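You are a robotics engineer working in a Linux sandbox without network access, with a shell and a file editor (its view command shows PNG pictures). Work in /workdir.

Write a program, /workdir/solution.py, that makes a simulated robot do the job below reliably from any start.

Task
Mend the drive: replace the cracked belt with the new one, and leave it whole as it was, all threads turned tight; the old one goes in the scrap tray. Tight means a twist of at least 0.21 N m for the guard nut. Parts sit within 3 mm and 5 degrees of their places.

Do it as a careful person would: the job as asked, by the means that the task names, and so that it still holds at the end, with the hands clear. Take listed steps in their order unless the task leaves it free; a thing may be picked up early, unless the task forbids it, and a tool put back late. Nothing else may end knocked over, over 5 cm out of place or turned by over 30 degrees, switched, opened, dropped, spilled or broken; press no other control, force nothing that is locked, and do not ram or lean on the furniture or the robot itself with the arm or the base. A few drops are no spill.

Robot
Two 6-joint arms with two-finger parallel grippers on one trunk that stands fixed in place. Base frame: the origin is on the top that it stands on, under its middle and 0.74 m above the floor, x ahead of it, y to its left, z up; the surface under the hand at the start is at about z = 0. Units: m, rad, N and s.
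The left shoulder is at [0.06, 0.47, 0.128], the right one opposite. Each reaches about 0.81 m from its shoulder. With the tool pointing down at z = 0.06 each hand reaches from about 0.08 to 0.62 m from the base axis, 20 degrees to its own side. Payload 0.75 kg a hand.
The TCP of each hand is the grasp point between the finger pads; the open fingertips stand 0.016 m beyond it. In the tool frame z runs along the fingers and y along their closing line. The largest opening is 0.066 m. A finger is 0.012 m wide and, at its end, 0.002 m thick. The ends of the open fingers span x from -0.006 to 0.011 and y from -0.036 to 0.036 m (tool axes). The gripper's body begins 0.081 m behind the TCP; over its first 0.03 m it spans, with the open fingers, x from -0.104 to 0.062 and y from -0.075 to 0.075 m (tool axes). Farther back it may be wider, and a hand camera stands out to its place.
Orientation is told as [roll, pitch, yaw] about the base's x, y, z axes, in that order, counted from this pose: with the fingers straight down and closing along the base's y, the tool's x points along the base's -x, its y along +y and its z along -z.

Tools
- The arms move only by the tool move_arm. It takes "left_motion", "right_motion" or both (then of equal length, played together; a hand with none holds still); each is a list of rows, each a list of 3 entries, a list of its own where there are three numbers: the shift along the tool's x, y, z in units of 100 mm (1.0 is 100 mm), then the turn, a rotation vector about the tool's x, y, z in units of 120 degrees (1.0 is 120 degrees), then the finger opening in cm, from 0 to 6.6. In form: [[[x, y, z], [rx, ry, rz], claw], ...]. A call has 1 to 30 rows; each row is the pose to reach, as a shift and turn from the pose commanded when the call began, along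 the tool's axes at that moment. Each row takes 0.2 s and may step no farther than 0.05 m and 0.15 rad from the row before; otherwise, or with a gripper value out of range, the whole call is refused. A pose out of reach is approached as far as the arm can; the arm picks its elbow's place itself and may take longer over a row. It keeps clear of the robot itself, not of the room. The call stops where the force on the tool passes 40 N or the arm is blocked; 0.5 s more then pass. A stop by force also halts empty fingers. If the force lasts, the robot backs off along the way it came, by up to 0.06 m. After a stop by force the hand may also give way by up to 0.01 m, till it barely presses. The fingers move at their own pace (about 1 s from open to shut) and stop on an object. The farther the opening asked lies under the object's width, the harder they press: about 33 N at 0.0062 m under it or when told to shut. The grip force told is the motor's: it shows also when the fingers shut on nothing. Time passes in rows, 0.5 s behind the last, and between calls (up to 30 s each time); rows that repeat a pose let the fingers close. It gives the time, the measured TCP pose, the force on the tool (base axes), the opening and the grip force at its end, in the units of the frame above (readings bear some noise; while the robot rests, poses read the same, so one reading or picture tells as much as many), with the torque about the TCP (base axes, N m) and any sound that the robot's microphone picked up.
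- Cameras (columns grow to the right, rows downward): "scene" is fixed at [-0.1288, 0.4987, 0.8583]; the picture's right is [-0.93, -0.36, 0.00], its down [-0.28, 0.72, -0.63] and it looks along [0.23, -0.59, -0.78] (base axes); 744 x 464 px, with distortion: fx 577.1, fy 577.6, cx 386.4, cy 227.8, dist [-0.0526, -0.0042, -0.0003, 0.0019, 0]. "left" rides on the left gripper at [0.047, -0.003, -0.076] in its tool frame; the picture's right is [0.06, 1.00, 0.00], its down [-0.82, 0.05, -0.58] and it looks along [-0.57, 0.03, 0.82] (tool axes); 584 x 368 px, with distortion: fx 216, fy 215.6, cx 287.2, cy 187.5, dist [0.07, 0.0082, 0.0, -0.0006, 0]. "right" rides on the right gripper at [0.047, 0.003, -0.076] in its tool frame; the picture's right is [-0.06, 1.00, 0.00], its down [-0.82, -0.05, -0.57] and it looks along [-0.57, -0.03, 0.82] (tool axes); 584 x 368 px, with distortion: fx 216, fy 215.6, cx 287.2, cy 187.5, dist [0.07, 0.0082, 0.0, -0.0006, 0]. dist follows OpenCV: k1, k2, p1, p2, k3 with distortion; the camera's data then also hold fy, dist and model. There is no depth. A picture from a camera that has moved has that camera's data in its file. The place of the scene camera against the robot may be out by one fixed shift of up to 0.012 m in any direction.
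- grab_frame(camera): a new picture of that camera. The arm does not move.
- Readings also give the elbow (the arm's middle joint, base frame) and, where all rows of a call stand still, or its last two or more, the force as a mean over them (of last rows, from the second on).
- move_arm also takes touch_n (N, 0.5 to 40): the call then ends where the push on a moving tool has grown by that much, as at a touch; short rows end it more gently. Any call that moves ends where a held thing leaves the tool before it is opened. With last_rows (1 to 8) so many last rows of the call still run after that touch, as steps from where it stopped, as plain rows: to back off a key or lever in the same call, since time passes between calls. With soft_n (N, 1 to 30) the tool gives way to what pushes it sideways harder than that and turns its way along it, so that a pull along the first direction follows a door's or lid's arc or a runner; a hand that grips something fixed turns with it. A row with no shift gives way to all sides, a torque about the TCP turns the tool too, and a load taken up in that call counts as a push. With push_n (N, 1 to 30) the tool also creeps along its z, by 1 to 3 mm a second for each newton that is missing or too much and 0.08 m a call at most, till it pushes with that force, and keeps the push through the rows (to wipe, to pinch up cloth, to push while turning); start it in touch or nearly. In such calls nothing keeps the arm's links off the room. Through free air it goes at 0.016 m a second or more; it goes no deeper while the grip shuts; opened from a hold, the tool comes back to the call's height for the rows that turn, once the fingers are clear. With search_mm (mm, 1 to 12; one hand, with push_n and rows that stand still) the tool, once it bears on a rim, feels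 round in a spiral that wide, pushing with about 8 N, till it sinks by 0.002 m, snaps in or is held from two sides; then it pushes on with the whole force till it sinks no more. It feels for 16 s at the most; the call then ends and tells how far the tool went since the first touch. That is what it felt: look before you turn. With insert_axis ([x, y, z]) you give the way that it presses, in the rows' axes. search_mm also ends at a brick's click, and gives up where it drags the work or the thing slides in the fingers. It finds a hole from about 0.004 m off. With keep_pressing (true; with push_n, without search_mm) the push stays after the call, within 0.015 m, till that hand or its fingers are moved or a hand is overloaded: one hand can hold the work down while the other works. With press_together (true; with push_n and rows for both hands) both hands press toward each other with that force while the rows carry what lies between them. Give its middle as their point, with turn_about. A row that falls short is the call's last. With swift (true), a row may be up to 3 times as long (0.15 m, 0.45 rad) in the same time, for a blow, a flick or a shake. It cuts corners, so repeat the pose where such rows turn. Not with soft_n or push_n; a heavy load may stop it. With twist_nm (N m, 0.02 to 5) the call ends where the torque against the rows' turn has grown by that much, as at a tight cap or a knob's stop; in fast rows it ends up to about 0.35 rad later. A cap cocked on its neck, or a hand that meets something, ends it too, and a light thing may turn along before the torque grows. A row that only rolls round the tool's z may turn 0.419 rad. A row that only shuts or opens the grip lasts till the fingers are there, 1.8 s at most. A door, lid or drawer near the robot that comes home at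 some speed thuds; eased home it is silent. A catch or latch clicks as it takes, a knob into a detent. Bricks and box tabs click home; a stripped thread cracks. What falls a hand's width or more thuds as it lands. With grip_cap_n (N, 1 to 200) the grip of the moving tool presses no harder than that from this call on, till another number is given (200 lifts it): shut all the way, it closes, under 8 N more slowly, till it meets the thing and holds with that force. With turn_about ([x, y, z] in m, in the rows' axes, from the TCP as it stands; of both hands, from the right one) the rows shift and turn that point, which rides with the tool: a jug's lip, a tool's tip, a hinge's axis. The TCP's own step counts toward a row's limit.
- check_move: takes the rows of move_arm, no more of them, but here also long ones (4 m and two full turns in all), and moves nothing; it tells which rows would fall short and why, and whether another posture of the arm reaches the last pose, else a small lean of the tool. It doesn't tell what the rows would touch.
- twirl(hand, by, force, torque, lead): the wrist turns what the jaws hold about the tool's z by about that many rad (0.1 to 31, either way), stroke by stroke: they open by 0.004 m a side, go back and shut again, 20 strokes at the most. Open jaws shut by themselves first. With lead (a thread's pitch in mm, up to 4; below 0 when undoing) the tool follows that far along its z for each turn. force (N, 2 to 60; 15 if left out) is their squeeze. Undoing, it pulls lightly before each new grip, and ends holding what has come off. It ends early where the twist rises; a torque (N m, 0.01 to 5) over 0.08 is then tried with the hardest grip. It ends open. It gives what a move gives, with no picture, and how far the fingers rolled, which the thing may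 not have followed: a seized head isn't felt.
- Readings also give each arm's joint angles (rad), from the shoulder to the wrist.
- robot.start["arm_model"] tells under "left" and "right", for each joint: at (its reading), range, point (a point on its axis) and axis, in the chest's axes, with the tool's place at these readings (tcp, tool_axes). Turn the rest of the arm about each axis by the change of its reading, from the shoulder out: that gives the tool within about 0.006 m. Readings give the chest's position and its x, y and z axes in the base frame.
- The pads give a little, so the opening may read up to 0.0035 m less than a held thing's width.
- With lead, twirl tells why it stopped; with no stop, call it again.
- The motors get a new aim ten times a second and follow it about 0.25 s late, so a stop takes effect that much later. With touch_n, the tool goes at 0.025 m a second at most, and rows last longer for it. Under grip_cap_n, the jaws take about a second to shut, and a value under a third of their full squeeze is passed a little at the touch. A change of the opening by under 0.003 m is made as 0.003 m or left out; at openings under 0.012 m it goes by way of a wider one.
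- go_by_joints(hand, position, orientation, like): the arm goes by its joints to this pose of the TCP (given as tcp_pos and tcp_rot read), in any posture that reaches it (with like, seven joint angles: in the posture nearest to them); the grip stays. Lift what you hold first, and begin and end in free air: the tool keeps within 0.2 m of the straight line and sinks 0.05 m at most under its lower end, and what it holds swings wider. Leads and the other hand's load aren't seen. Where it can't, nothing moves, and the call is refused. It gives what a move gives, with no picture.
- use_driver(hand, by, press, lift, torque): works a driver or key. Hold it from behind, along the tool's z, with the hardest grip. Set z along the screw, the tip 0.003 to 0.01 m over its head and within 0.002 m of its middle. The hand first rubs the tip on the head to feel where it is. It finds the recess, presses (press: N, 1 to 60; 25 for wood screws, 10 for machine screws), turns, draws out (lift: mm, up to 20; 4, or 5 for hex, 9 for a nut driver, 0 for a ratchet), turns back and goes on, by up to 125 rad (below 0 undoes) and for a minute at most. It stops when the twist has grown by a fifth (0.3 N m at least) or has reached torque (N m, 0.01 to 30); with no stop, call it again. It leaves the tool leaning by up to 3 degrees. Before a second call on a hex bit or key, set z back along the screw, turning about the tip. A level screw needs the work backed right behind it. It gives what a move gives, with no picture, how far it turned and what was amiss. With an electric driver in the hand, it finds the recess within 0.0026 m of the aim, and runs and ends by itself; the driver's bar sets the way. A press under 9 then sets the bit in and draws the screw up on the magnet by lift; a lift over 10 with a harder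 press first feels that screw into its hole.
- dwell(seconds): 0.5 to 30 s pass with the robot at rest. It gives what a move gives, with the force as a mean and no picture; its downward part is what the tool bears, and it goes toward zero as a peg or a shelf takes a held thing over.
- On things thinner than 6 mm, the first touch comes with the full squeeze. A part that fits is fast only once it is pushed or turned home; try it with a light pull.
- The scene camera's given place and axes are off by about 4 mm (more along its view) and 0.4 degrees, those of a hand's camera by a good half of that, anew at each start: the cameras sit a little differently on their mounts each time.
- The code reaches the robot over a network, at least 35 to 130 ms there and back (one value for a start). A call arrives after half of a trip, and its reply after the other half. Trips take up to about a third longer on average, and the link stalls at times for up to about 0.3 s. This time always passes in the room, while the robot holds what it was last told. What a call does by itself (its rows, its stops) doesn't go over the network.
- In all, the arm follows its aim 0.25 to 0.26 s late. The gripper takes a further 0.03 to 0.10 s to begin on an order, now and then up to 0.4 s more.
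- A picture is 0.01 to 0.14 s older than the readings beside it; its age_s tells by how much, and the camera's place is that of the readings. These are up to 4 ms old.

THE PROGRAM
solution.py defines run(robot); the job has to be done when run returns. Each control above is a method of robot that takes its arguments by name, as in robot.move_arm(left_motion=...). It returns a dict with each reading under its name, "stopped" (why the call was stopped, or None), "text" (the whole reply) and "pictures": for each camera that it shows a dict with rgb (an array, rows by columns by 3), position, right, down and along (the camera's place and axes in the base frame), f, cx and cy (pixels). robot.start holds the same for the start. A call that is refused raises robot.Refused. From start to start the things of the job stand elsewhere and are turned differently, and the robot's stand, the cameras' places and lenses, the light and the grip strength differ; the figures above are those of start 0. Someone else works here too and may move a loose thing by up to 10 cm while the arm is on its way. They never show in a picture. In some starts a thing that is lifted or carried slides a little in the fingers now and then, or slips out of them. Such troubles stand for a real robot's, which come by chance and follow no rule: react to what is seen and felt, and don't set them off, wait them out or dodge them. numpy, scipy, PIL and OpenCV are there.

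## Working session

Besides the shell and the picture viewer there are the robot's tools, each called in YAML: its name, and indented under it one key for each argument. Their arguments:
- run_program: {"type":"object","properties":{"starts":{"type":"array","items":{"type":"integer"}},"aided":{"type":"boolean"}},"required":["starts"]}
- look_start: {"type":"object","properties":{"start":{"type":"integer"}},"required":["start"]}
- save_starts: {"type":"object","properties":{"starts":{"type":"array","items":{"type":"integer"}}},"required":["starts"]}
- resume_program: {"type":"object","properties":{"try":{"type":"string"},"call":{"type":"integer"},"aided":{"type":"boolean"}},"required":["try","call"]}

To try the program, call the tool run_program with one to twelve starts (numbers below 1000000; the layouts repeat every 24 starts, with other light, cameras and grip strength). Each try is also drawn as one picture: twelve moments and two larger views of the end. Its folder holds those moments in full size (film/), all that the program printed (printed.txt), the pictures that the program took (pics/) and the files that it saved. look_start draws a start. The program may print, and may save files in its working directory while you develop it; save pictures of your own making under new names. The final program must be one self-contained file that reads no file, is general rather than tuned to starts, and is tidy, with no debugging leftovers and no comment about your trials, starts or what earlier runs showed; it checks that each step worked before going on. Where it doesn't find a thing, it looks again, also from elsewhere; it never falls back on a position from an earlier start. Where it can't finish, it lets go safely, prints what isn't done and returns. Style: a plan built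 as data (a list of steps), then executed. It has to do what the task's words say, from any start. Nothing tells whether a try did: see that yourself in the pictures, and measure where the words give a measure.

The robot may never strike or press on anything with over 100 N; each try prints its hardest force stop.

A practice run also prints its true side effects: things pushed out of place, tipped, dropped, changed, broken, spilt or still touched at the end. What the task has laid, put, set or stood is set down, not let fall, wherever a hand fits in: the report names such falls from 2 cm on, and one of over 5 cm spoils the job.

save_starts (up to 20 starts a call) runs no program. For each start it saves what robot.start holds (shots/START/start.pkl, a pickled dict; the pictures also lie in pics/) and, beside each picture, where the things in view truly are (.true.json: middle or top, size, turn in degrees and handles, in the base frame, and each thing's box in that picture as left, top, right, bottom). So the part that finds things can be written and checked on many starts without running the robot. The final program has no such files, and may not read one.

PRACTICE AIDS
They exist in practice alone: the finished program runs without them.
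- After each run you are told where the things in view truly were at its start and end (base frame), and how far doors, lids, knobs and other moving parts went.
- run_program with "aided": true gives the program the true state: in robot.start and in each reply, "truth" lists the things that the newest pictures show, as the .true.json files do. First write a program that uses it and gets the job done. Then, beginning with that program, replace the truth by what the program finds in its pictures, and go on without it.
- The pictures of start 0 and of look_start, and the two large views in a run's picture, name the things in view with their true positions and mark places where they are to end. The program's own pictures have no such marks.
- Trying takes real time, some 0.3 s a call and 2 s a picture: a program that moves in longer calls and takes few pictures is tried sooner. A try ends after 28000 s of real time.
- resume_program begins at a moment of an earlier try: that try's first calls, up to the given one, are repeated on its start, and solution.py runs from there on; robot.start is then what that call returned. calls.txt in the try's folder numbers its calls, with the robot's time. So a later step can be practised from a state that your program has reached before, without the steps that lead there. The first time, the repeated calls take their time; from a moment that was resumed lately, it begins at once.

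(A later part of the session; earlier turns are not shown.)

```bash
cd /workdir; cut -c1-180 runs/020_start0/dev.txt | sed -n '8,330p'
```

```text
== 08 fit the new belt (call 224, 482 s)
  .225 490s sweep>travel r rows 17 [  20.8 -127.7  297.1] F [0.7, 3.3, 2.5] Tz 0.03 gap 20.1 
  .226 494s sweep>travel r rows 17 [  -3.9 -126.5  298.2] F [-0.6, 3.5, 1.2] Tz 0.03 gap 20.1 
  .228 503s sweep>travel r rows 25 [  -1.4 -127.7  302.2] F [0.6, -5.2, -4.0] Tz -0.02 gap 20.1 
    fit 229.1 r new belt 284/1.00, drive 60/0.98 
    look True arm [-0.  -0.3 -0.2 -0.3  0.   0.2] new belt err[-4.8  1.3 -0.5] 0.2 tilt 0/0.0
  .230 510s reach_for>travel r rows 14 [  10.2 -150.5   53.7] F [-0.3, 0.4, 2.4] Tz 0.07 gap 20.1 
    fit 231.1 r new belt 406/0.98, drive 0/0.00 
    look True arm [ 1.4 -2.4 -0.7  0.1  0.4 -0.5] new belt err[-6.   2.1 -0.5] 0.0 tilt 0/0.0
  .232 511s take>reach_for r rows 3 [   5.1 -148.8   40.8] F [1.0, 0.5, 1.6] Tz 0.02 gap 20.1 
  .233 513s take>reach_for r rows 6 [   4.2 -148.5   20.3] F [-0.1, 1.5, 2.4] Tz 0.08 gap 20.1 
    trim True [-1.   0.1  0.7  0.3  0.  -0.1] -> [-1.   0.1  0.7  0.3  0.  -0.1]
    fit 234.1 r new belt 418/0.88, drive 0/0.00 
    look True arm [-0.1  0.1  0.3  0.2  0.2 -0. ] new belt err[-6.1  2.1 -0.5] 0.0 tilt 0/0.0
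  .235 514s close_on>set_claw r rows 1 [   4.2 -148.8   19.6] F [0.3, 1.2, 7.6] Tz 0.07 gap 2.1 
  .236 517s take>lift r rows 8 [   4.7 -148.3   40.3] F [-0.4, -0.9, -3.7] Tz 0.01 gap 2.1 
  .237 518s take>lift r rows 3 [   4.8 -148.    57.2] F [-1.4, 0.0, -3.8] Tz -0.06 gap 2.1 
    fit 238.1 r new belt 339/0.86, drive 0/0.00 
    look True arm [0. 0. 0. 0. 0. 0.] new belt err[-5.1  2.1 -1.2] 0.9 tilt 1/2.6
== 08t taken (call 238)
  .239 524s fit_belt>travel r rows 14 [ 50.3 -92.9 327.2] F [-0.3, 6.8, 3.5] Tz 0.07 gap 2.1 
  .240 527s fit_belt>travel r rows 15 [134.1  88.8 120. ] F [-0.2, 0.4, 1.9] Tz 0.0 gap 2.1 
    fit 241.1 r new belt 339/1.00, drive 5/0.92 
    look True arm [0.2 0.  0.5 0.  0.  0.1] new belt err[-5.1 -0.9  0. ] -0.5 tilt 2/1.0 off[-0.8  1.5 38.5  0.2  0.9 -0.3]
  .242 529s carry_out>fit_belt r rows 5 [132.5  76.7 106.3] F [1.0, 7.9, -1.3] Tz 0.0 gap 2.1 
  .243 530s _trimmed>trim r rows 2 [132.6  76.6 106.5] F [0.4, 5.5, -2.4] Tz 0.0 gap 2.1 
  .244 531s _trimmed>trim r rows 2 [133.4  76.5 109.2] F [-0.2, 5.4, -2.0] Tz 0.0 gap 2.1 
  .245 532s _trimmed>trim r rows 2 [133.4  76.5 109.5] F [0.5, 6.7, -1.3] Tz 0.02 gap 2.1 
  .246 533s _trimmed>trim r rows 2 [133.5  76.5 109.7] F [0.4, 4.6, -2.5] Tz -0.04 gap 2.1 
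  .247 534s _trimmed>trim r rows 2 [133.5  76.4 110. ] F [1.1, 3.1, -2.1] Tz 0.02 gap 2.1 
  .248 535s _trimmed>trim r rows 2 [132.   76.7 110.7] F [-0.2, 1.5, -2.4] Tz -0.01 gap 2.1 
  .249 536s _trimmed>trim r rows 2 [131.9  76.8 111.1] F [1.0, 2.6, -2.1] Tz 0.04 gap 2.1 
  .250 537s _trimmed>trim r rows 2 [130.9  77.  111.2] F [-0.2, -0.6, -2.7] Tz 0.02 gap 2.1 
  .251 538s _trimmed>trim r rows 2 [133.1  76.8 111.7] F [-0.5, -1.0, -2.7] Tz -0.05 gap 2.1 
    trim True [-0.2 -0.4 -3.6 -0.3  0.  -0.2] -> [ 0.3 -0.2  1.8  0.2  0.2  0.3]
    fit 252.1 r new belt 337/0.97, drive 6/0.80 
    look True arm [ 0.1 -0.  -0.  -0.  -0.   0. ] new belt err[-4.4 -0.4 -0.2] 0.2 tilt 7/7.1 off[ 8.9  0.2 32.2  0.2  7.1  0.3]
    trim True [ 0.3 -0.3  1.9  0.1 -0.2  0.3] -> [ 0.3 -0.3  1.9  0.1 -0.2  0.3]
    fit 253.1 r new belt 337/0.97, drive 6/0.84 
    look True arm [ 0.  0.  0.  0. -0.  0.] new belt err[-4.3 -0.4 -0.1] 0.2 tilt 7/7.1 off[ 8.9  0.2 32.3  0.3  7.1  0.3]
  .254 542s carry_out>fit_belt r rows 10 [134.5  76.7 100.6] F [0.3, 0.6, 2.1] Tz 0.04 gap 2.1 
  .255 544s carry_out>fit_belt r rows 8 [132.9  84.8 100.9] F [-1.0, -12.6, 0.4] Tz 0.07 gap 2.1 
  .256 546s carry_out>fit_belt r rows 10 [132.4  87.8  94.4] F [-0.9, -20.3, 5.3] Tz 0.1 gap 2.3 
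  .257 549s carry_out>fit_belt r rows 10 [132.3  88.4  91.9] F [-1.9, -6.5, 3.8] Tz 0.07 gap 2.1 
  .258 554s carry_out>fit_belt r rows 21 [132.9  88.3  89.8] F [-1.4, -7.8, -2.5] Tz 0.0 gap 2.1 
  .259 558s carry_out>fit_belt r rows 15 [132.9  88.2  87. ] F [0.8, 3.5, 3.5] Tz 0.09 gap 2.1 
  .260 561s carry_out>fit_belt r rows 15 [132.3  88.3  90.3] F [-2.3, -14.0, -2.6] Tz 0.07 gap 2.1 
    fit 261.1 r new belt 338/0.86, drive 6/0.96 
    look True arm [ 0.3  0.   0.2  0.  -0.   0. ] new belt err[-5.1 -0.3  0.2] 0.3 tilt 1/0.3 off[ 0.8 -0.5  8.7  0.2 -0.1  0.5]
  .262 563s fit_belt>relax r rows 2 [132.3  88.3  90.4] F [0.0, 0.4, -1.4] Tz 0.02 gap 2.1 
  .263 565s carry_out>fit_belt r rows 7 [133.2  86.7 111.6] F [-0.3, 0.5, -2.8] Tz -0.01 gap 2.1 
    fit 264.1 r new belt 335/0.99, drive 6/0.61 
    look True arm [-0.1  0.   0.1 -0.   0.1  0. ] new belt err[-4.5 -0.7  0.7] 0.1 tilt 1/0.3 off[ 2.2  0.1 30.2  0.1 -0.2  0.3]
  .265 566s carry_out>fit_belt r rows 3 [133.9  76.2 110.6] F [1.5, 9.1, 0.1] Tz 0.03 gap 2.1 
  .266 567s _trimmed>trim r rows 2 [133.9  76.  110.5] F [0.1, 6.0, -0.6] Tz -0.04 gap 2.1 
  .267 568s _trimmed>trim r rows 2 [133.9  76.1 113.7] F [-0.6, -2.0, -2.5] Tz 0.0 gap 2.1 
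  .268 569s _trimmed>trim r rows 2 [134.2  77.4 115.4] F [0.0, -2.6, -1.3] Tz 0.01 gap 2.1 
  .269 570s _trimmed>trim r rows 2 [133.2  79.4 116.2] F [0.3, 0.8, 1.2] Tz 0.01 gap 2.1 
  .270 571s _trimmed>trim r rows 2 [132.2  79.1 115.6] F [0.2, -0.2, 0.3] Tz -0.02 gap 2.1 
  .271 572s _trimmed>trim r rows 2 [132.   76.8 110.9] F [0.1, 4.5, 1.9] Tz 0.01 gap 2.1 
  .272 573s _trimmed>trim r rows 2 [131.7  75.6 110.2] F [0.0, -4.5, -0.8] Tz 0.0 gap 2.1 
  .273 574s _trimmed>trim r rows 2 [133.3  75.3 110.3] F [-0.6, -6.9, -1.3] Tz 0.03 gap 2.1 
  .274 575s _trimmed>trim r rows 2 [133.9  77.6 110.1] F [-0.6, -6.7, -0.3] Tz -0.01 gap 2.1 
  .275 576s _trimmed>trim r rows 2 [133.9  77.8 110.2] F [-1.1, -4.8, -0.2] Tz 0.01 gap 2.1 
    trim False [ 0.9 -1.   1.   0.3 -0.  -0.1] -> [ 0.9  0.6  0.6  0.1 -0.   0. ]
    fit 276.1 r new belt 333/0.96, drive 6/0.75 
    look True arm [-0.  0.  0. -0.  0.  0.] new belt err[-4.6 -0.5  0.5] -0.2 tilt 7/7.1 off[ 8.   0.9 31.   0.1  7.1 -0. ]
  .277 577s _trimmed>trim r rows 2 [132.9  78.2 110. ] F [-0.1, -0.9, 1.6] Tz 0.0 gap 2.1 
    trim True [ 0.9  0.5  0.5  0.1 -0.1 -0. ] -> [-0.1  0.9  0.4  0.1  0.  -0.2]
    fit 278.1 r new belt 340/0.97, drive 6/0.78 
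    look True arm [ 0.1  0.  -0.   0.  -0.   0. ] new belt err[-4.5 -0.1  0.3] -0.2 tilt 7/7.0 off[ 7.5  0.1 30.8  0.2  6.9 -0.1]
  .279 580s carry_out>fit_belt r rows 10 [132.8  77.6  95.1] F [0.1, 1.8, 0.5] Tz -0.01 gap 2.1 
  .280 583s carry_out>fit_belt r rows 8 [132.1  85.4  94.7] F [-1.2, -15.0, 1.4] Tz 0.1 gap 2.1 
  .281 585s carry_out>fit_belt r rows 10 [132.7  88.3  87.2] F [-1.3, -19.6, 6.4] Tz 0.13 gap 2.3 
  .282 586s fit_belt>sink r rows 3 [132.6  88.8  84.5] F [-1.9, -19.6, 4.9] Tz 0.08 gap 2.3 
  .283 588s fit_belt>sink r rows 3 [132.4  88.7  83.8] F [-0.6, -13.7, 10.8] Tz 0.1 gap 2.3 
  .284 589s fit_belt>sink r rows 3 [132.5  88.9  82.5] F [-0.8, -14.3, 12.0] Tz 0.03 gap 2.3 
  .285 590s fit_belt>sink r rows 3 [132.5  89.   82.1] F [-1.0, -14.3, 17.4] Tz 0.06 gap 2.3 
    fit 286.1 r new belt 337/0.86, drive 6/0.98 
    look True arm [ 0.2  0.   0.4 -0.  -0.   0. ] new belt err[-5.1  0.4  0.2] -0.5 tilt 2/1.9 off[ 0.2 -0.7  1.7 -1.3 -1.4  0.6]
  .287 591s let_go>relax r rows 2 [132.5  88.7  81.9] F [1.1, -6.7, 11.9] Tz 0.03 gap 2.3 
  .288 592s open_and_rise>set_claw r rows 1 [132.2  88.9  78.2] F [-0.6, -1.9, 0.7] Tz 0.05 gap 20.3 
  .289 594s let_go>open_and_rise r rows 7 [130.6  88.2 106.2] F [0.8, 0.1, -2.9] Tz -0.01 gap 20.3 
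    fit 290.1 r new belt 370/1.00, drive 7/0.86 
    look True arm [-0.3  0.1 -0.1  0.   0.1 -0.1] new belt err[-4.1 -0.7 -0.1] -0.6 tilt 0/0.3 off[ 1.1 -0.6  0.4 -0.2 -0.3  0.5]
   cpu 15.2
== 09 press on the large flange (call 290, 594 s)
  .291 602s reach_for>travel r rows 25 [ 313.8 -473.5  302. ] F [4.7, -0.3, 2.6] Tz 0.03 gap 20.3 
  .292 605s reach_for>travel l rows 10 [301.8 459.   56.9] F [0.8, -0.5, 2.7] Tz -0.01 gap 40.1 
    fit 293.1 l large flange 274/1.00, drive 0/0.00, new belt 0/0.00 
    look True arm [-0.1 -0.4 -0.3 -0.1  0.  -0. ] large flange err[-1.2  1.3  0. ] 0.0 tilt 0/0.0
  .294 607s take>reach_for l rows 3 [301.2 459.9  43.3] F [1.4, 1.0, 3.3] Tz 0.03 gap 40.1 
  .295 609s take>reach_for l rows 6 [302.9 460.5  23.3] F [0.9, 0.2, 2.8] Tz -0.03 gap 40.1 
    trim True [-0.2  0.   0.7  0.1 -0.1  0.1] -> [-0.2  0.   0.7  0.1 -0.1  0.1]
    fit 296.1 l large flange 295/1.00, drive 0/0.00, new belt 0/0.00 
    look True arm [-0.   0.  -0.3  0.  -0.1  0. ] large flange err[-1.1  1.3  0. ] 0.0 tilt 0/0.0
  .297 610s close_on>set_claw l rows 1 [302.6 460.5  22.9] F [0.4, -0.4, 6.2] Tz 0.01 gap 22.4 
  .298 612s take>lift l rows 8 [302.6 460.7  43.7] F [0.5, 0.9, -4.6] Tz 0.0 gap 22.4 
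  .299 614s take>lift l rows 3 [302.9 460.6  61.1] F [0.8, -0.6, -4.5] Tz -0.01 gap 22.4 
    fit 300.1 l large flange 263/1.00, drive 0/0.00, new belt 0/0.00 
    look True arm [0. 0. 0. 0. 0. 0.] large flange err[-1.7  1.5  0.4] 0.0 tilt 0/1.1
== 09t taken (call 300)
  .301 620s insert>travel l rows 17 [119.2 150.1 128. ] F [0.5, 0.1, 3.2] Tz -0.01 gap 22.4 
    fit 302.1 l large flange 263/0.98, drive 8/0.63, new belt 188/0.96 
    look True arm [ 0.6 -0.8 -1.  -0.  -0.1 -0.4] large flange err[-3.5  0.6 -0.9] 0.0 tilt 1/1.3 off[ 0.7  3.2 31.1  1.2  0.4 14.5]
  .303 622s fit_flange>insert l rows 5 [117.4 152.2 109.6] F [0.4, -0.9, 2.5] Tz -0.01 gap 22.4 
  .304 623s _trimmed>trim l rows 2 [116.4 151.3 108.6] F [0.1, -1.9, 1.8] Tz 0.01 gap 22.4 
  .305 624s _trimmed>trim l rows 2 [116.4 151.5 108.4] F [0.0, 0.7, 0.9] Tz 0.02 gap 22.4 
  .306 625s _trimmed>trim l rows 2 [116.4 151.7 108.4] F [-0.6, 2.2, -0.8] Tz 0.02 gap 22.4 
  .307 626s _trimmed>trim l rows 2 [116.  151.8 108.5] F [-0.2, 0.6, -0.7] Tz -0.02 gap 22.4 
  .308 626s _trimmed>trim l rows 2 [115.9 152.2 108.7] F [-0.8, 1.3, -2.3] Tz -0.01 gap 22.4 
  .309 628s _trimmed>trim l rows 2 [116.6 151.7 109.2] F [-0.3, 2.2, -2.4] Tz 0.02 gap 22.4 
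  .310 628s _trimmed>trim l rows 2 [116.5 150.5 110.3] F [-1.1, 1.8, -2.1] Tz -0.01 gap 22.4 
    trim True [ 1.   1.2 -1.3  0.6 -0.5  0. ] -> [ 0.  -0.5 -0.6  0.2  0.2  0. ]
    fit 311.1 l large flange 267/1.00, drive 8/0.63, new belt 182/1.00 
    look True arm [ 0.2 -0.1 -0.1  0.   0.  -0.1] large flange err[-3.7  0.4 -0.8] 0.0 tilt 0/0.9 off[ 0.2  0.  13.2  0.4 -0.9 14.9]
  .312 630s _trimmed>trim l rows 2 [117.2 150.1 112. ] F [-1.2, 3.1, -2.7] Tz 0.01 gap 22.4 
  .313 631s _trimmed>trim l rows 2 [117.1 151.  113.4] F [-0.7, 3.9, -2.2] Tz 0.01 gap 22.4 
  .314 632s _trimmed>trim l rows 2 [116.6 150.7 113.5] F [-0.4, 3.7, -0.5] Tz 0.0 gap 22.4 
  .315 633s _trimmed>trim l rows 2 [116.1 150.3 112.6] F [-1.3, 3.0, -0.3] Tz -0.03 gap 22.4 
  .316 634s _trimmed>trim l rows 2 [116.4 150.1 111.1] F [-1.3, 3.5, 0.1] Tz 0.04 gap 22.4 
    trim True [-0.2  0.2 -0.8 -0.8 -0.5 -0.1] -> [-0.3 -0.2  0.  -0.1  0.   0.1]
  .317 636s insert>sink l rows 5 [117.6 150.8 104.5] F [-1.0, -1.0, 3.4] Tz 0.02 gap 22.4 
  .318 637s insert>sink l rows 6 [117.9 149.9  99.5] F [0.5, -2.7, 3.8] Tz 0.0 gap 22.4 
  .319 639s insert>sink l rows 5 [117.8 149.9  97.1] F [-2.0, -2.1, 15.0] Tz 0.01 gap 22.4 
  .320 640s insert>sink l rows 3 [117.9 149.6  97. ] F [0.0, 0.5, 18.6] Tz 0.02 gap 22.4 
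  .321 641s insert>sink l rows 3 [117.6 149.5  96.2] F [-0.7, 1.0, 23.9] Tz 0.04 gap 22.4 !! heard: snap
    fit 322.1 l large flange 267/0.97, drive 8/0.70, new belt 170/0.99 
    look True arm [-0.1 -0.1 -0.1  0.   0.  -0.1] large flange err[-3.9  0.4 -0.9] 0.0 tilt 0/0.8 off[ 1.1  0.8 -0.9  0.5 -0.6 15.1]
  .323 643s let_go>relax l rows 2 [117.6 149.6  96.2] F [-1.7, -1.4, 9.7] Tz 0.01 gap 22.4 
  .324 644s open_and_rise>set_claw l rows 1 [117.9 149.6  96.2] F [0.2, -0.3, -0.3] Tz -0.02 gap 40.5 
  .325 646s let_go>open_and_rise l rows 7 [119.  152.1 124.3] F [0.2, 0.3, -4.2] Tz -0.04 gap 40.5 
    fit 326.1 l large flange 269/0.97, drive 9/0.66, new belt 135/0.95 
    look True arm [ 0.  -0.1  0.4 -0.  -0.   0.1] large flange err[-4.2  0.4 -0.6] 0.0 tilt 0/0.6 off[ 1.   0.5 -0.6  0.5 -0.2 15.1]
   cpu 7.0
== 10 press on the small flange (call 326, 646 s)
  .327 654s reach_for>travel l rows 21 [393.2 414.5  54.3] F [1.2, -0.5, 3.2] Tz -0.03 gap 40.5 
    fit 328.1 l small flange 218/1.00, drive 0/0.00, large flange 0/0.00, new belt 0/0.00 
    look True arm [-0.3 -0.5  0.7  0.  -0.1  0.3] small flange err[-2.1  1.6  0. ] 0.0 tilt 0/0.0
  .329 656s take>reach_for l rows 3 [394.3 417.2  40.1] F [0.5, -0.6, 2.5] Tz 0.07 gap 40.5 
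  .330 658s take>reach_for l rows 6 [396.  416.7  23. ] F [-0.1, 0.6, 3.4] Tz -0.02 gap 40.5 
  .331 659s _trimmed>trim l rows 2 [396.4 417.2  22.1] F [-0.1, -0.5, 2.1] Tz 0.01 gap 40.5 
    trim True [-0.9 -0.8  0.3 -0.2  0.4  0. ] -> [-0.5 -0.3 -0.6 -0.1  0.3 -0.1]
    fit 332.1 l small flange 208/1.00, drive 0/0.00, large flange 0/0.00, new belt 0/0.00 
    look True arm [-0.4 -0.3  0.5 -0.2  0.2  0. ] small flange err[-2.1  1.6  0. ] 0.0 tilt 0/0.0
  .333 660s close_on>set_claw l rows 1 [396.9 417.9  21.7] F [-0.4, 1.5, 5.0] Tz 0.0 gap 23.0 
  .334 662s take>lift l rows 8 [397.1 417.9  41.8] F [0.0, -0.7, -4.1] Tz -0.04 gap 23.0 
  .335 664s take>lift l rows 3 [397.4 418.   58.5] F [0.5, 0.7, -2.7] Tz -0.04 gap 23.0 
    fit 336.1 l small flange 176/1.00, drive 0/0.00, large flange 0/0.00, new belt 0/0.00 
    look True arm [0. 0. 0. 0. 0. 0.] small flange err[-1.5  1.3 -1.8] 0.0 tilt 1/1.2
== 10t taken (call 336)
  .337 671s insert>travel l rows 24 [116.   40.1 122.7] F [-0.1, 1.9, -0.6] Tz 0.01 gap 23.0 
    fit 338.1 l small flange 181/0.97, drive 6/0.71, large flange 0/0.00, new belt 239/1.00 
    look True arm [-0.1  0.2 -0.3  0.   0.  -0.3] small flange err[-4.8  1.5 -1.1] 0.0 tilt 3/1.1 off[-3.2 -0.9 25.9  0.9  0.7 -0.4]
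  .339 673s fit_flange>insert l rows 5 [118.5  38.6 107.9] F [-0.4, -0.6, 1.7] Tz -0.03 gap 23.0 
  .340 674s _trimmed>trim l rows 2 [117.6  38.5 107.5] F [-0.2, 1.9, 0.7] Tz -0.01 gap 23.0 
  .341 675s _trimmed>trim l rows 2 [117.2  38.3 106.9] F [-0.5, 2.2, 1.3] Tz 0.03 gap 23.0 
  .342 676s _trimmed>trim l rows 2 [117.5  36.7 109.4] F [-0.3, 6.3, -1.6] Tz -0.04 gap 23.0 
    trim True [ 1.2  1.4 -2.9  0.6 -0.5 -0.1] -> [ 0.2 -0.5 -1.5  0.3 -0.2  0.3]
    fit 343.1 l small flange 170/1.00, drive 7/0.60, large flange 0/0.00, new belt 236/1.00 
    look True arm [-0.1  0.   0.3  0.   0.  -0.1] small flange err[-4.7  1.1 -1.7] 0.0 tilt 3/1.0 off[ 0.3  0.1 13.3  0.4  0.9  0.3]
  .344 678s _trimmed>trim l rows 2 [117.9  36.4 109.5] F [-0.2, 0.4, 0.6] Tz -0.01 gap 23.0 
  .345 678s _trimmed>trim l rows 2 [117.8  36.3 107.1] F [0.5, -3.4, 1.9] Tz 0.0 gap 23.0 
  .346 680s _trimmed>trim l rows 2 [117.3  37.6 103.9] F [0.4, -4.9, 0.7] Tz -0.01 gap 23.0 
  .347 680s _trimmed>trim l rows 2 [117.2  38.3 104.1] F [0.9, -5.0, -1.1] Tz 0.01 gap 23.0 
  .348 682s _trimmed>trim l rows 2 [117.9  38.4 106.9] F [0.3, -3.7, -1.4] Tz 0.01 gap 23.0 
  .349 682s _trimmed>trim l rows 2 [117.9  37.8 108.4] F [0.3, -2.6, -1.7] Tz 0.02 gap 23.0 
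    trim True [-0.1 -0.6 -0.7  0.9 -0.4  0.3] -> [ 0.3  0.5 -1.8  0.5  0.2 -0. ]
  .350 684s insert>sink l rows 5 [117.5  35.9 106.3] F [1.2, -4.6, 1.1] Tz -0.01 gap 23.0 
  .351 685s insert>sink l rows 3 [117.4  36.7 102.1] F [0.6, -5.2, 0.1] Tz 0.0 gap 23.0 
  .352 687s insert>sink l rows 5 [117.3  36.9 100.6] F [0.3, 0.5, 1.8] Tz -0.02 gap 23.0 
  .353 688s insert>sink l rows 3 [117.2  36.7  98.6] F [1.0, -0.5, 2.0] Tz -0.01 gap 23.0 
  .354 689s insert>sink l rows 3 [117.4  36.9  96.3] F [0.3, -0.1, 5.7] Tz 0.02 gap 23.0 
  .355 690s insert>sink l rows 3 [117.4  36.9  96.1] F [0.5, 1.2, 11.7] Tz 0.0 gap 23.0 
  .356 692s insert>sink l rows 3 [117.4  36.9  95.8] F [0.1, 0.8, 16.3] Tz -0.01 gap 23.0 
    fit 357.1 l small flange 169/0.95, drive 7/0.55, large flange 0/0.00, new belt 235/1.00 
    look True arm [-0.1  0.1 -0.  -0.1  0.  -0.1] small flange err[-4.8  0.8 -1.6] 0.0 tilt 1/0.9 off[ 0.7 -0.1 -0.6  0.3 -0.8 -0. ]
  .358 693s fit_flange>sink l rows 3 [117.4  36.9  95.8] F [-0.8, 2.8, 17.2] Tz -0.02 gap 23.0 
  .359 694s fit_flange>sink l rows 3 [117.4  37.   95.8] F [0.1, 2.5, 19.5] Tz -0.01 gap 23.0 
  .360 696s fit_flange>sink l rows 3 [117.4  37.   95.8] F [-0.8, 4.7, 21.0] Tz 0.01 gap 23.0 
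  .361 697s fit_flange>sink l rows 3 [117.3  37.2  94.9] F [-1.1, 7.5, 24.3] Tz 0.01 gap 23.0 !! heard: snap
  .362 698s let_go>relax l rows 2 [117.3  37.3  94.9] F [-0.5, 0.1, 6.7] Tz -0.01 gap 23.0 
  .363 699s open_and_rise>set_claw l rows 1 [116.8  37.3  95. ] F [-0.7, 1.8, -1.5] Tz 0.0 gap 39.9 
  .364 701s let_go>open_and_rise l rows 7 [116.4  37.3 125.3] F [1.0, 0.1, -3.4] Tz 0.01 gap 39.9 
    fit 365.1 l small flange 227/0.98, drive 7/0.69, large flange 0/0.00, new belt 222/1.00 
    look True arm [ 0.2  0.  -0.2 -0.1 -0.1  0. ] small flange err[-4.9  1.3 -0.5] 0.0 tilt 0/0.6 off[ 0.1 -0.2 -0.5 -0.2  0.5 -0. ]
   cpu 7.1
== 11 put on the guard (call 365, 701 s)
  .366 708s reach_for>travel l rows 18 [311.9 336.1  69.3] F [0.6, -0.5, 1.9] Tz -0.02 gap 35.9 
    fit 367.1 l guard 657/0.96, drive 0/0.00, large flange 0/0.00, small flange 0/0.00, new belt 0/0.00 
    look True arm [ 0.3  0.2 -0.1  0.  -0.   0.3] guard err[-2.6  0.6  0. ] -0.7 tilt 0/0.0
  .368 710s take>reach_for l rows 3 [313.3 336.6  57. ] F [0.1, 0.3, 2.5] Tz 0.04 gap 35.9 
  .369 711s take>reach_for l rows 6 [313.5 337.6  38. ] F [0.6, -0.8, 2.2] Tz 0.02 gap 35.9 
  .370 712s _trimmed>trim l rows 2 [314.1 339.6  37. ] F [-0.9, -1.1, 3.2] Tz 0.02 gap 35.9 
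    trim True [-0.3 -1.3  0.3 -0.4  0.1 -0.3] -> [ 0.3  0.7 -0.7 -0.3  0.2 -0.4]
    fit 371.1 l guard 701/0.97, drive 0/0.00, large flange 0/0.00, small flange 0/0.00, new belt 0/0.00 
    look True arm [-0.1 -0.   0.2  0.  -0.1  0.1] guard err[-2.5  0.6  0. ] -0.8 tilt 0/0.0
  .372 714s close_on>set_claw l rows 1 [314.  340.4  36.8] F [-1.1, 1.5, 4.5] Tz -0.01 gap 13.7 
  .373 716s take>lift l rows 8 [313.6 340.4  55.9] F [0.9, -0.1, -8.2] Tz 0.01 gap 13.7 
  .374 717s take>lift l rows 3 [313.2 340.5  73.4] F [0.5, -0.5, -6.9] Tz 0.03 gap 13.7 
    fit 375.1 l guard 493/0.96, drive 0/0.00, large flange 0/0.00, small flange 0/0.00, new belt 0/0.00 
    look True arm [0. 0. 0. 0. 0. 0.] guard err[-2.4  1.2 -0.1] -0.6 tilt 1/0.9
== 11t taken (call 375)
  .376 726s insert>travel l rows 24 [119.9  97.4 167.1] F [0.1, 0.1, -0.8] Tz 0.02 gap 13.7 
    fit 377.1 l guard 497/0.92, drive 0/0.00, large flange 0/0.00, small flange 0/0.00, new belt 0/0.00 
    look True arm [0. 0. 0. 0. 0. 0.] guard err[-4.8  1.6  0.6] 0.1 tilt 1/1.3 off[ 0.5 -3.1 40.6 -1.  -0.8  0.2]
  .378 728s fit_guard>insert l rows 5 [119.1  97.9 144.8] F [-0.5, -0.8, 2.1] Tz -0.01 gap 13.7 
  .379 729s _trimmed>trim l rows 2 [118.4  98.  143.6] F [1.4, -2.7, -0.6] Tz -0.05 gap 13.7 
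  .380 730s _trimmed>trim l rows 2 [117.5  98.1 143.5] F [0.4, 1.5, -2.8] Tz -0.03 gap 13.7 
  .381 731s _trimmed>trim l rows 2 [117.2  98.4 143.8] F [-0.6, -2.4, -1.9] Tz 0.0 gap 13.7 
  .382 732s _trimmed>trim l rows 2 [117.   98.4 143.9] F [-0.6, 0.8, -4.5] Tz -0.01 gap 13.7 
  .383 733s _trimmed>trim l rows 2 [117.2  96.6 147.3] F [-0.7, 0.4, -4.2] Tz 0.02 gap 13.7 
  .384 734s _trimmed>trim l rows 2 [117.1  96.5 147.4] F [-0.2, -2.2, -2.1] Tz -0.01 gap 13.7 
  .385 735s _trimmed>trim l rows 2 [117.   96.5 145.5] F [0.1, -5.3, -1.0] Tz -0.01 gap 13.7 
  .386 736s _trimmed>trim l rows 2 [117.   96.7 145.5] F [0.8, -5.9, -2.8] Tz -0.01 gap 13.7 
  .387 737s _trimmed>trim l rows 2 [118.1  97.3 145.7] F [1.7, -3.3, -4.7] Tz 0.05 gap 13.7 
  .388 738s _trimmed>trim l rows 2 [118.2  97.8 146. ] F [1.0, -2.5, -4.5] Tz -0.04 gap 13.7 
    trim False [ 1.7  0.5 -2.7  0.7 -0.5  0.1] -> [ 0.8  0.4 -1.5  0.5  0.   0. ]
    fit 389.1 l guard 502/0.94, drive 0/0.00, large flange 0/0.00, small flange 0/0.00, new belt 0/0.00 
    look True arm [0. 0. 0. 0. 0. 0.] guard err[-4.8  0.9  0.5] -0.2 tilt 0/0.2 off[ 0.5 -0.8 19.5 -0.1 -0.2 -0.1]
  .390 739s _trimmed>trim l rows 2 [117.3  97.4 147.5] F [1.1, -6.4, -2.1] Tz -0.04 gap 13.7 
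    trim True [ 0.8  0.4 -1.5  0.2 -0.1 -0.1] -> [-0.1  0.   0.  -0.2  0.1 -0.1]
  .391 741s insert>sink l rows 5 [117.3  98.2 143.6] F [0.6, -0.4, -0.3] Tz 0.02 gap 13.7 
  .392 742s insert>sink l rows 3 [117.3  97.4 142.3] F [0.4, -0.4, -0.3] Tz -0.01 gap 13.7 
  .393 743s insert>sink l rows 3 [117.4  97.6 140.2] F [0.6, -0.9, -0.6] Tz -0.01 gap 13.7 
  .394 744s insert>sink l rows 3 [117.   97.3 139.5] F [0.5, -1.1, 0.4] Tz -0.03 gap 13.7 
  .395 745s insert>sink l rows 3 [117.2  98.3 136.5] F [1.9, -0.5, -0.3] Tz -0.04 gap 13.7 
  .396 746s insert>sink l rows 3 [117.   98.6 135. ] F [0.2, 0.3, 0.3] Tz -0.03 gap 13.7 
  .397 748s insert>sink l rows 3 [116.9  98.7 133.6] F [0.9, 0.0, 0.6] Tz -0.06 gap 13.7 
  .398 749s insert>sink l rows 3 [117.2  97.8 131. ] F [0.0, -0.9, -0.2] Tz -0.05 gap 13.7 
  .399 750s insert>sink l rows 3 [117.3  98.1 128.7] F [0.5, -0.4, -0.6] Tz -0.01 gap 13.7 
  .400 751s insert>sink l rows 3 [117.   97.9 127.6] F [-0.1, 0.9, 1.7] Tz -0.01 gap 13.7 
  .401 752s insert>sink l rows 3 [117.1  97.7 127. ] F [1.1, 0.3, 12.6] Tz -0.01 gap 13.7 
    fit 402.1 l guard 485/0.92, drive 0/0.00, large flange 0/0.00, small flange 0/0.00, new belt 0/0.00 
    look True arm [0. 0. 0. 0. 0. 0.] guard err[-4.9  1.6  0.4] 0.2 tilt 0/0.3 off[ 0.1  0.1  0.4 -0.3  0.   0.3]
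  .403 754s let_go>relax l rows 2 [117.1  97.7 127.1] F [2.5, -4.9, 7.0] Tz -0.02 gap 13.7 
  .404 756s open_and_rise>set_claw l rows 1 [117.3  97.7 127.1] F [-0.4, 1.0, -0.6] Tz -0.02 gap 35.5 
  .405 758s let_go>open_and_rise l rows 7 [117.1  98.2 161.8] F [0.1, -0.5, -4.3] Tz -0.01 gap 35.5 
    fit 406.1 l guard 636/0.90, drive 0/0.00 
    look True arm [-0.   0.3  0.   0.1  0.  -0. ] guard err[-4.7 -0.5 -0. ] 0.3 tilt 0/0.7 off[-1.7 -0.  -0.  -0.2 -0.7  0.4]
   cpu 7.3
== 12 screw the first nut tight (call 406, 758 s)
  .407 762s reach_for>travel l rows 11 [-21.3 237.9  56.2] F [0.1, -0.9, 2.8] Tz 0.0 gap 44.6 
    fit 408.1 l first nut 171/1.00, drive 206/0.97, guard 0/0.00 
    look True arm [-0.4 -0.2 -0.3  0.2  0.1 -0. ] first nut err[-5.4  2.3  0. ] 0.0 tilt 0/0.0
  .409 764s take>reach_for l rows 3 [-21.4 238.1  42.7] F [-0.2, -1.7, 3.0] Tz 0.01 gap 44.6 
  .410 766s take>reach_for l rows 6 [-21.1 239.3  22.5] F [0.1, 0.5, 3.0] Tz 0.02 gap 44.6 
    trim True [ 0.2 -0.5  1.7 -0.1 -0.1 -0.2] -> [ 0.2 -0.5  1.7 -0.1 -0.1 -0.2]
    fit 411.1 l first nut 185/1.00, drive 129/1.00, guard 0/0.00 
    look True arm [-0.   0.1 -0.3 -0.1  0.1  0.1] first nut err[-5.4  2.4  0. ] 0.0 tilt 0/0.0
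  .412 767s close_on>set_claw l rows 1 [-21.  239.5  22.2] F [0.2, -0.8, 5.0] Tz -0.01 gap 28.9 
  .413 770s take>lift l rows 8 [-21.1 238.6  42.6] F [-0.3, -0.4, -4.8] Tz -0.03 gap 28.9 
  .414 771s take>lift l rows 3 [-20.6 239.3  59.4] F [0.2, -0.3, -4.5] Tz 0.05 gap 28.9 
    fit 415.1 l first nut 85/1.00, drive 186/0.99, guard 0/0.00 
    look True arm [-0.1  0.   0.   0.  -0.  -0.1] first nut err[-5.8  1.8  0.1] 0.0 tilt 0/1.7
== 12t taken (call 415)
  .416 776s insert>travel l rows 14 [117.9 -14.2 165.2] F [-1.1, 7.6, -2.9] Tz -0.02 gap 28.9 
    fit 417.1 l first nut 110/0.91, drive 0/0.00, guard 289/1.00 
    look True arm [-0.2  0.   0.2  0.   0.  -0. ] first nut err[-5.9  1.4 -0.2] 0.0 tilt 1/2.7 off[  -0.5   -0.    34.8   -4.2   -0.5 -179.9]
  .418 778s screw_on>insert l rows 5 [118.9 -13.6 147.6] F [-1.2, 8.8, -2.4] Tz -0.01 gap 28.9 
  .419 779s _trimmed>trim l rows 2 [118.8 -14.8 148.5] F [-0.9, 8.1, -2.5] Tz -0.02 gap 28.9 
  .420 780s _trimmed>trim l rows 2 [118.8 -15.  148.3] F [-0.9, 8.3, -1.9] Tz -0.02 gap 28.9 
  .421 781s _trimmed>trim l rows 2 [117.1 -15.6 148.2] F [0.1, 2.2, -0.2] Tz -0.03 gap 28.9 
  .422 782s _trimmed>trim l rows 2 [116.9 -16.  147.7] F [0.0, -3.0, 2.4] Tz 0.02 gap 28.9 
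  .423 783s _trimmed>trim l rows 2 [117.7 -14.1 144. ] F [-0.5, -4.4, 1.1] Tz -0.02 gap 28.9 
  .424 784s _trimmed>trim l rows 2 [117.9 -14.6 144.1] F [-0.4, 0.8, -1.2] Tz 0.02 gap 28.9 
  .425 784s _trimmed>trim l rows 2 [117.9 -14.7 145.3] F [-1.5, 4.2, -2.1] Tz -0.01 gap 28.9 
  .426 786s _trimmed>trim l rows 2 [117.9 -14.8 145.6] F [-0.3, 2.4, -2.4] Tz 0.0 gap 28.9 
  .427 786s _trimmed>trim l rows 2 [118.  -14.8 147.7] F [-0.2, 4.4, -1.6] Tz 0.0 gap 28.9 
    trim True [ 0.9  1.2 -0.7  0.2  0.3  0.1] -> [ 0.  -0.  -0.6  0.4  0.1  0.1]
    fit 428.1 l first nut 110/1.00, drive 0/0.00, guard 288/1.00 
    look True arm [-0.1  0.  -0.   0.   0.  -0. ] first nut err[-4.7  1.5 -0.4] 0.0 tilt 2/1.9 off[   0.4   -0.3   17.6    2.9   -0.9 -179.9]
  .429 788s _trimmed>trim l rows 2 [117.9 -15.9 144.3] F [1.0, -9.0, 1.8] Tz 0.0 gap 28.9 
  .430 789s _trimmed>trim l rows 2 [117.2 -14.4 145.3] F [1.1, -8.8, 1.1] Tz -0.02 gap 28.9 
  .431 790s _trimmed>trim l rows 2 [117.5 -14.2 147.9] F [1.2, -9.1, 0.8] Tz 0.03 gap 28.9 
    trim True [ 0.1 -0.4 -0.4  1.8 -0.6  0. ] -> [-0.4  0.2 -0.2  0.3 -0.1 -0.3]
  .432 791s insert>sink l rows 5 [118.8 -15.  143.6] F [0.8, -9.3, 0.6] Tz -0.05 gap 28.9 
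  .433 793s insert>sink l rows 5 [118.9 -14.4 141.3] F [-0.2, -1.7, -0.3] Tz 0.01 gap 28.9 
  .434 794s insert>sink l rows 3 [118.1 -14.  139. ] F [0.3, -7.0, 2.0] Tz -0.02 gap 28.9 
  .435 795s insert>sink l rows 3 [118.3 -14.5 138.5] F [-0.5, -5.2, 2.3] Tz -0.01 gap 28.9 
  .436 797s insert>sink l rows 3 [117.7 -14.1 137.9] F [-0.6, -5.4, 9.1] Tz 0.06 gap 28.9 
    fit 437.1 l first nut 110/1.00, drive 0/0.00, guard 278/1.00 
    look True arm [-0.1  0.  -0.2 -0.   0.  -0. ] first nut err[-5.2  1.6  0.4] 0.0 tilt 0/1.0 off[  0.2   0.1   7.4  -0.2   1.5 179.8]
  .438 798s screw_on>relax l rows 2 [117.7 -14.1 138. ] F [-1.5, -2.1, 0.7] Tz 0.02 gap 28.9 
  .439 799s open_and_rise>set_claw l rows 1 [119.2 -14.1 137.9] F [0.0, -3.9, 1.2] Tz -0.02 gap 44.8 
  .440 801s screw_on>open_and_rise l rows 7 [119.  -13.6 172.1] F [0.0, -0.2, -3.1] Tz -0.01 gap 44.8 
  .441 803s reach_for>travel l rows 2 [115.9 -14.7 176.9] F [-0.9, 7.2, -4.1] Tz 0.01 gap 44.8 
    fit 442.1 l first nut 164/0.80, drive 0/0.00, guard 323/0.99 
    look True arm [ 0.   0.   0.5 -0.1  0.   0.1] first nut err[-5.1  1.2  0.4] 0.0 tilt 0/0.2 off[-0.3  0.2  7.4 -0.2 -0.  -0. ]
  .443 805s screw_on>reach_for l rows 5 [118.6 -14.4 157.3] F [0.1, -1.2, 2.7] Tz -0.02 gap 44.8 
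  .444 807s screw_on>reach_for l rows 6 [118.3 -13.4 135.8] F [0.9, -1.5, 3.3] Tz -0.03 gap 44.8 
  .445 808s _trimmed>trim l rows 2 [116.9 -14.7 132.3] F [0.7, -1.4, 2.7] Tz 0.04 gap 44.8 
  .446 809s _trimmed>trim l rows 2 [116.9 -14.7 132.1] F [-0.2, 2.8, 0.1] Tz -0.04 gap 44.8 
  .447 810s _trimmed>trim l rows 2 [116.7 -14.1 134.1] F [-1.1, 6.2, -2.5] Tz 0.01 gap 44.8 
  .448 811s _trimmed>trim l rows 2 [116.9 -14.5 135.9] F [-0.1, 7.3, -1.8] Tz 0.01 gap 44.8 
    trim True [ 0.7  1.3 -0.   0.2 -0.   0.4] -> [-0.7  0.3  0.1  0.4  0.1 -0. ]
    fit 449.1 l first nut 186/0.95, drive 0/0.00, guard 278/1.00 
    look True arm [ 0.1 -0.6 -0.3  0.1  0.  -0.1] first nut err[-5.1  1.4  0.7] 0.0 tilt 0/0.3 off[-0.2  0.2  7.7 -0.2  0.2  0. ]
  .450 813s spin>roll l rows 8 [117.6 -15.1 136.8] F [0.4, 2.2, -0.1] Tz -0.01 gap 44.8 
  .451 817s spin>roll l rows 15 [117.6 -15.2 135.7] F [-0.1, -1.4, 5.9] Tz 0.0 gap 28.9 
  .452 821s spin>roll l rows 15 [118.6 -16.  136.2] F [-0.1, -1.2, 2.0] Tz 0.0 gap 37.8 
  .453 825s spin>roll l rows 15 [118.1 -15.8 134.5] F [-1.6, -1.0, -0.7] Tz 0.03 gap 28.5 
  .454 829s spin>roll l rows 15 [118.8 -15.6 134.3] F [0.2, -2.4, 1.6] Tz -0.01 gap 38.6 
  .455 833s spin>roll l rows 15 [117.8 -15.5 133.4] F [-0.5, 0.3, 4.4] Tz 0.03 gap 28.7 
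  .456 836s spin>roll l rows 15 [117.9 -15.5 133. ] F [0.7, 0.3, -0.1] Tz 0.0 gap 38.6 
  .457 840s spin>roll l rows 15 [117.8 -15.5 131.4] F [0.2, -4.9, 1.3] Tz 0.0 gap 28.9 
  .458 844s spin>roll l rows 15 [117.8 -15.7 130.1] F [-0.2, 0.0, -0.3] Tz 0.01 gap 37.8 
  .459 848s spin>roll l rows 15 [117.9 -15.5 129.2] F [-0.4, -0.7, 0.1] Tz 0.02 gap 28.7 
  .460 852s spin>roll l rows 15 [118.3 -15.5 129. ] F [-0.9, 6.1, -1.8] Tz 0.01 gap 38.8 
  .461 855s spin>roll l rows 15 [117.6 -15.3 128.3] F [-1.7, 2.1, 1.1] Tz 0.08 gap 28.7 
  .462 856s spin>roll l rows 1 [117.9 -16.  128.1] F [1.1, -2.3, 1.7] Tz 0.01 gap 38.8 
  .463 860s spin>roll l rows 14 [118.1 -15.8 127.2] F [-0.6, 0.1, 0.2] Tz 0.02 gap 44.6 
  .464 864s spin>roll l rows 25 [117.6 -13.5 126.6] F [1.8, -5.5, 3.0] Tz -0.18 gap 28.7 !! stopped in row 16 (left hand): the torque grew by the amount asked; the commanded pose i
  .465 865s spin>roll l rows 1 [117.7 -13.5 126.5] F [-0.3, -1.8, -0.2] Tz 0.0 gap 38.8 
  .466 867s tighten>roll l rows 3 [118.  -12.7 126.6] F [1.0, 0.7, -0.9] Tz 0.02 gap 38.8 
  .467 868s tighten>roll l rows 2 [117.9 -12.7 126.6] F [-0.1, -0.2, -0.3] Tz 0.03 gap 38.8 
  .468 869s tighten>roll l rows 2 [117.8 -12.8 126.6] F [-1.1, 1.2, -1.6] Tz -0.02 gap 38.8 
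  .469 870s tighten>roll l rows 2 [117.8 -12.8 126.7] F [-0.6, 0.9, 0.1] Tz 0.0 gap 38.8 
  .470 871s tighten>roll l rows 2 [117.8 -12.8 126.7] F [0.0, -0.9, 0.4] Tz 0.02 gap 38.8 
  .471 872s tighten>set_claw l rows 1 [116.6 -13.7 126.9] F [-0.6, -0.8, 0.8] Tz 0.0 gap 28.7 
  .472 873s tighten>roll l rows 2 [116.7 -13.6 126.8] F [0.1, -4.5, 2.5] Tz 0.24 gap 28.7 
  .473 874s tighten>roll l rows 2 [116.8 -13.5 126.9] F [-1.0, 4.9, -1.3] Tz 0.29 gap 28.7 
  .474 875s tighten>roll l rows 2 [116.8 -13.5 126.9] F [-1.0, 0.6, 0.0] Tz 0.42 gap 28.7 
```

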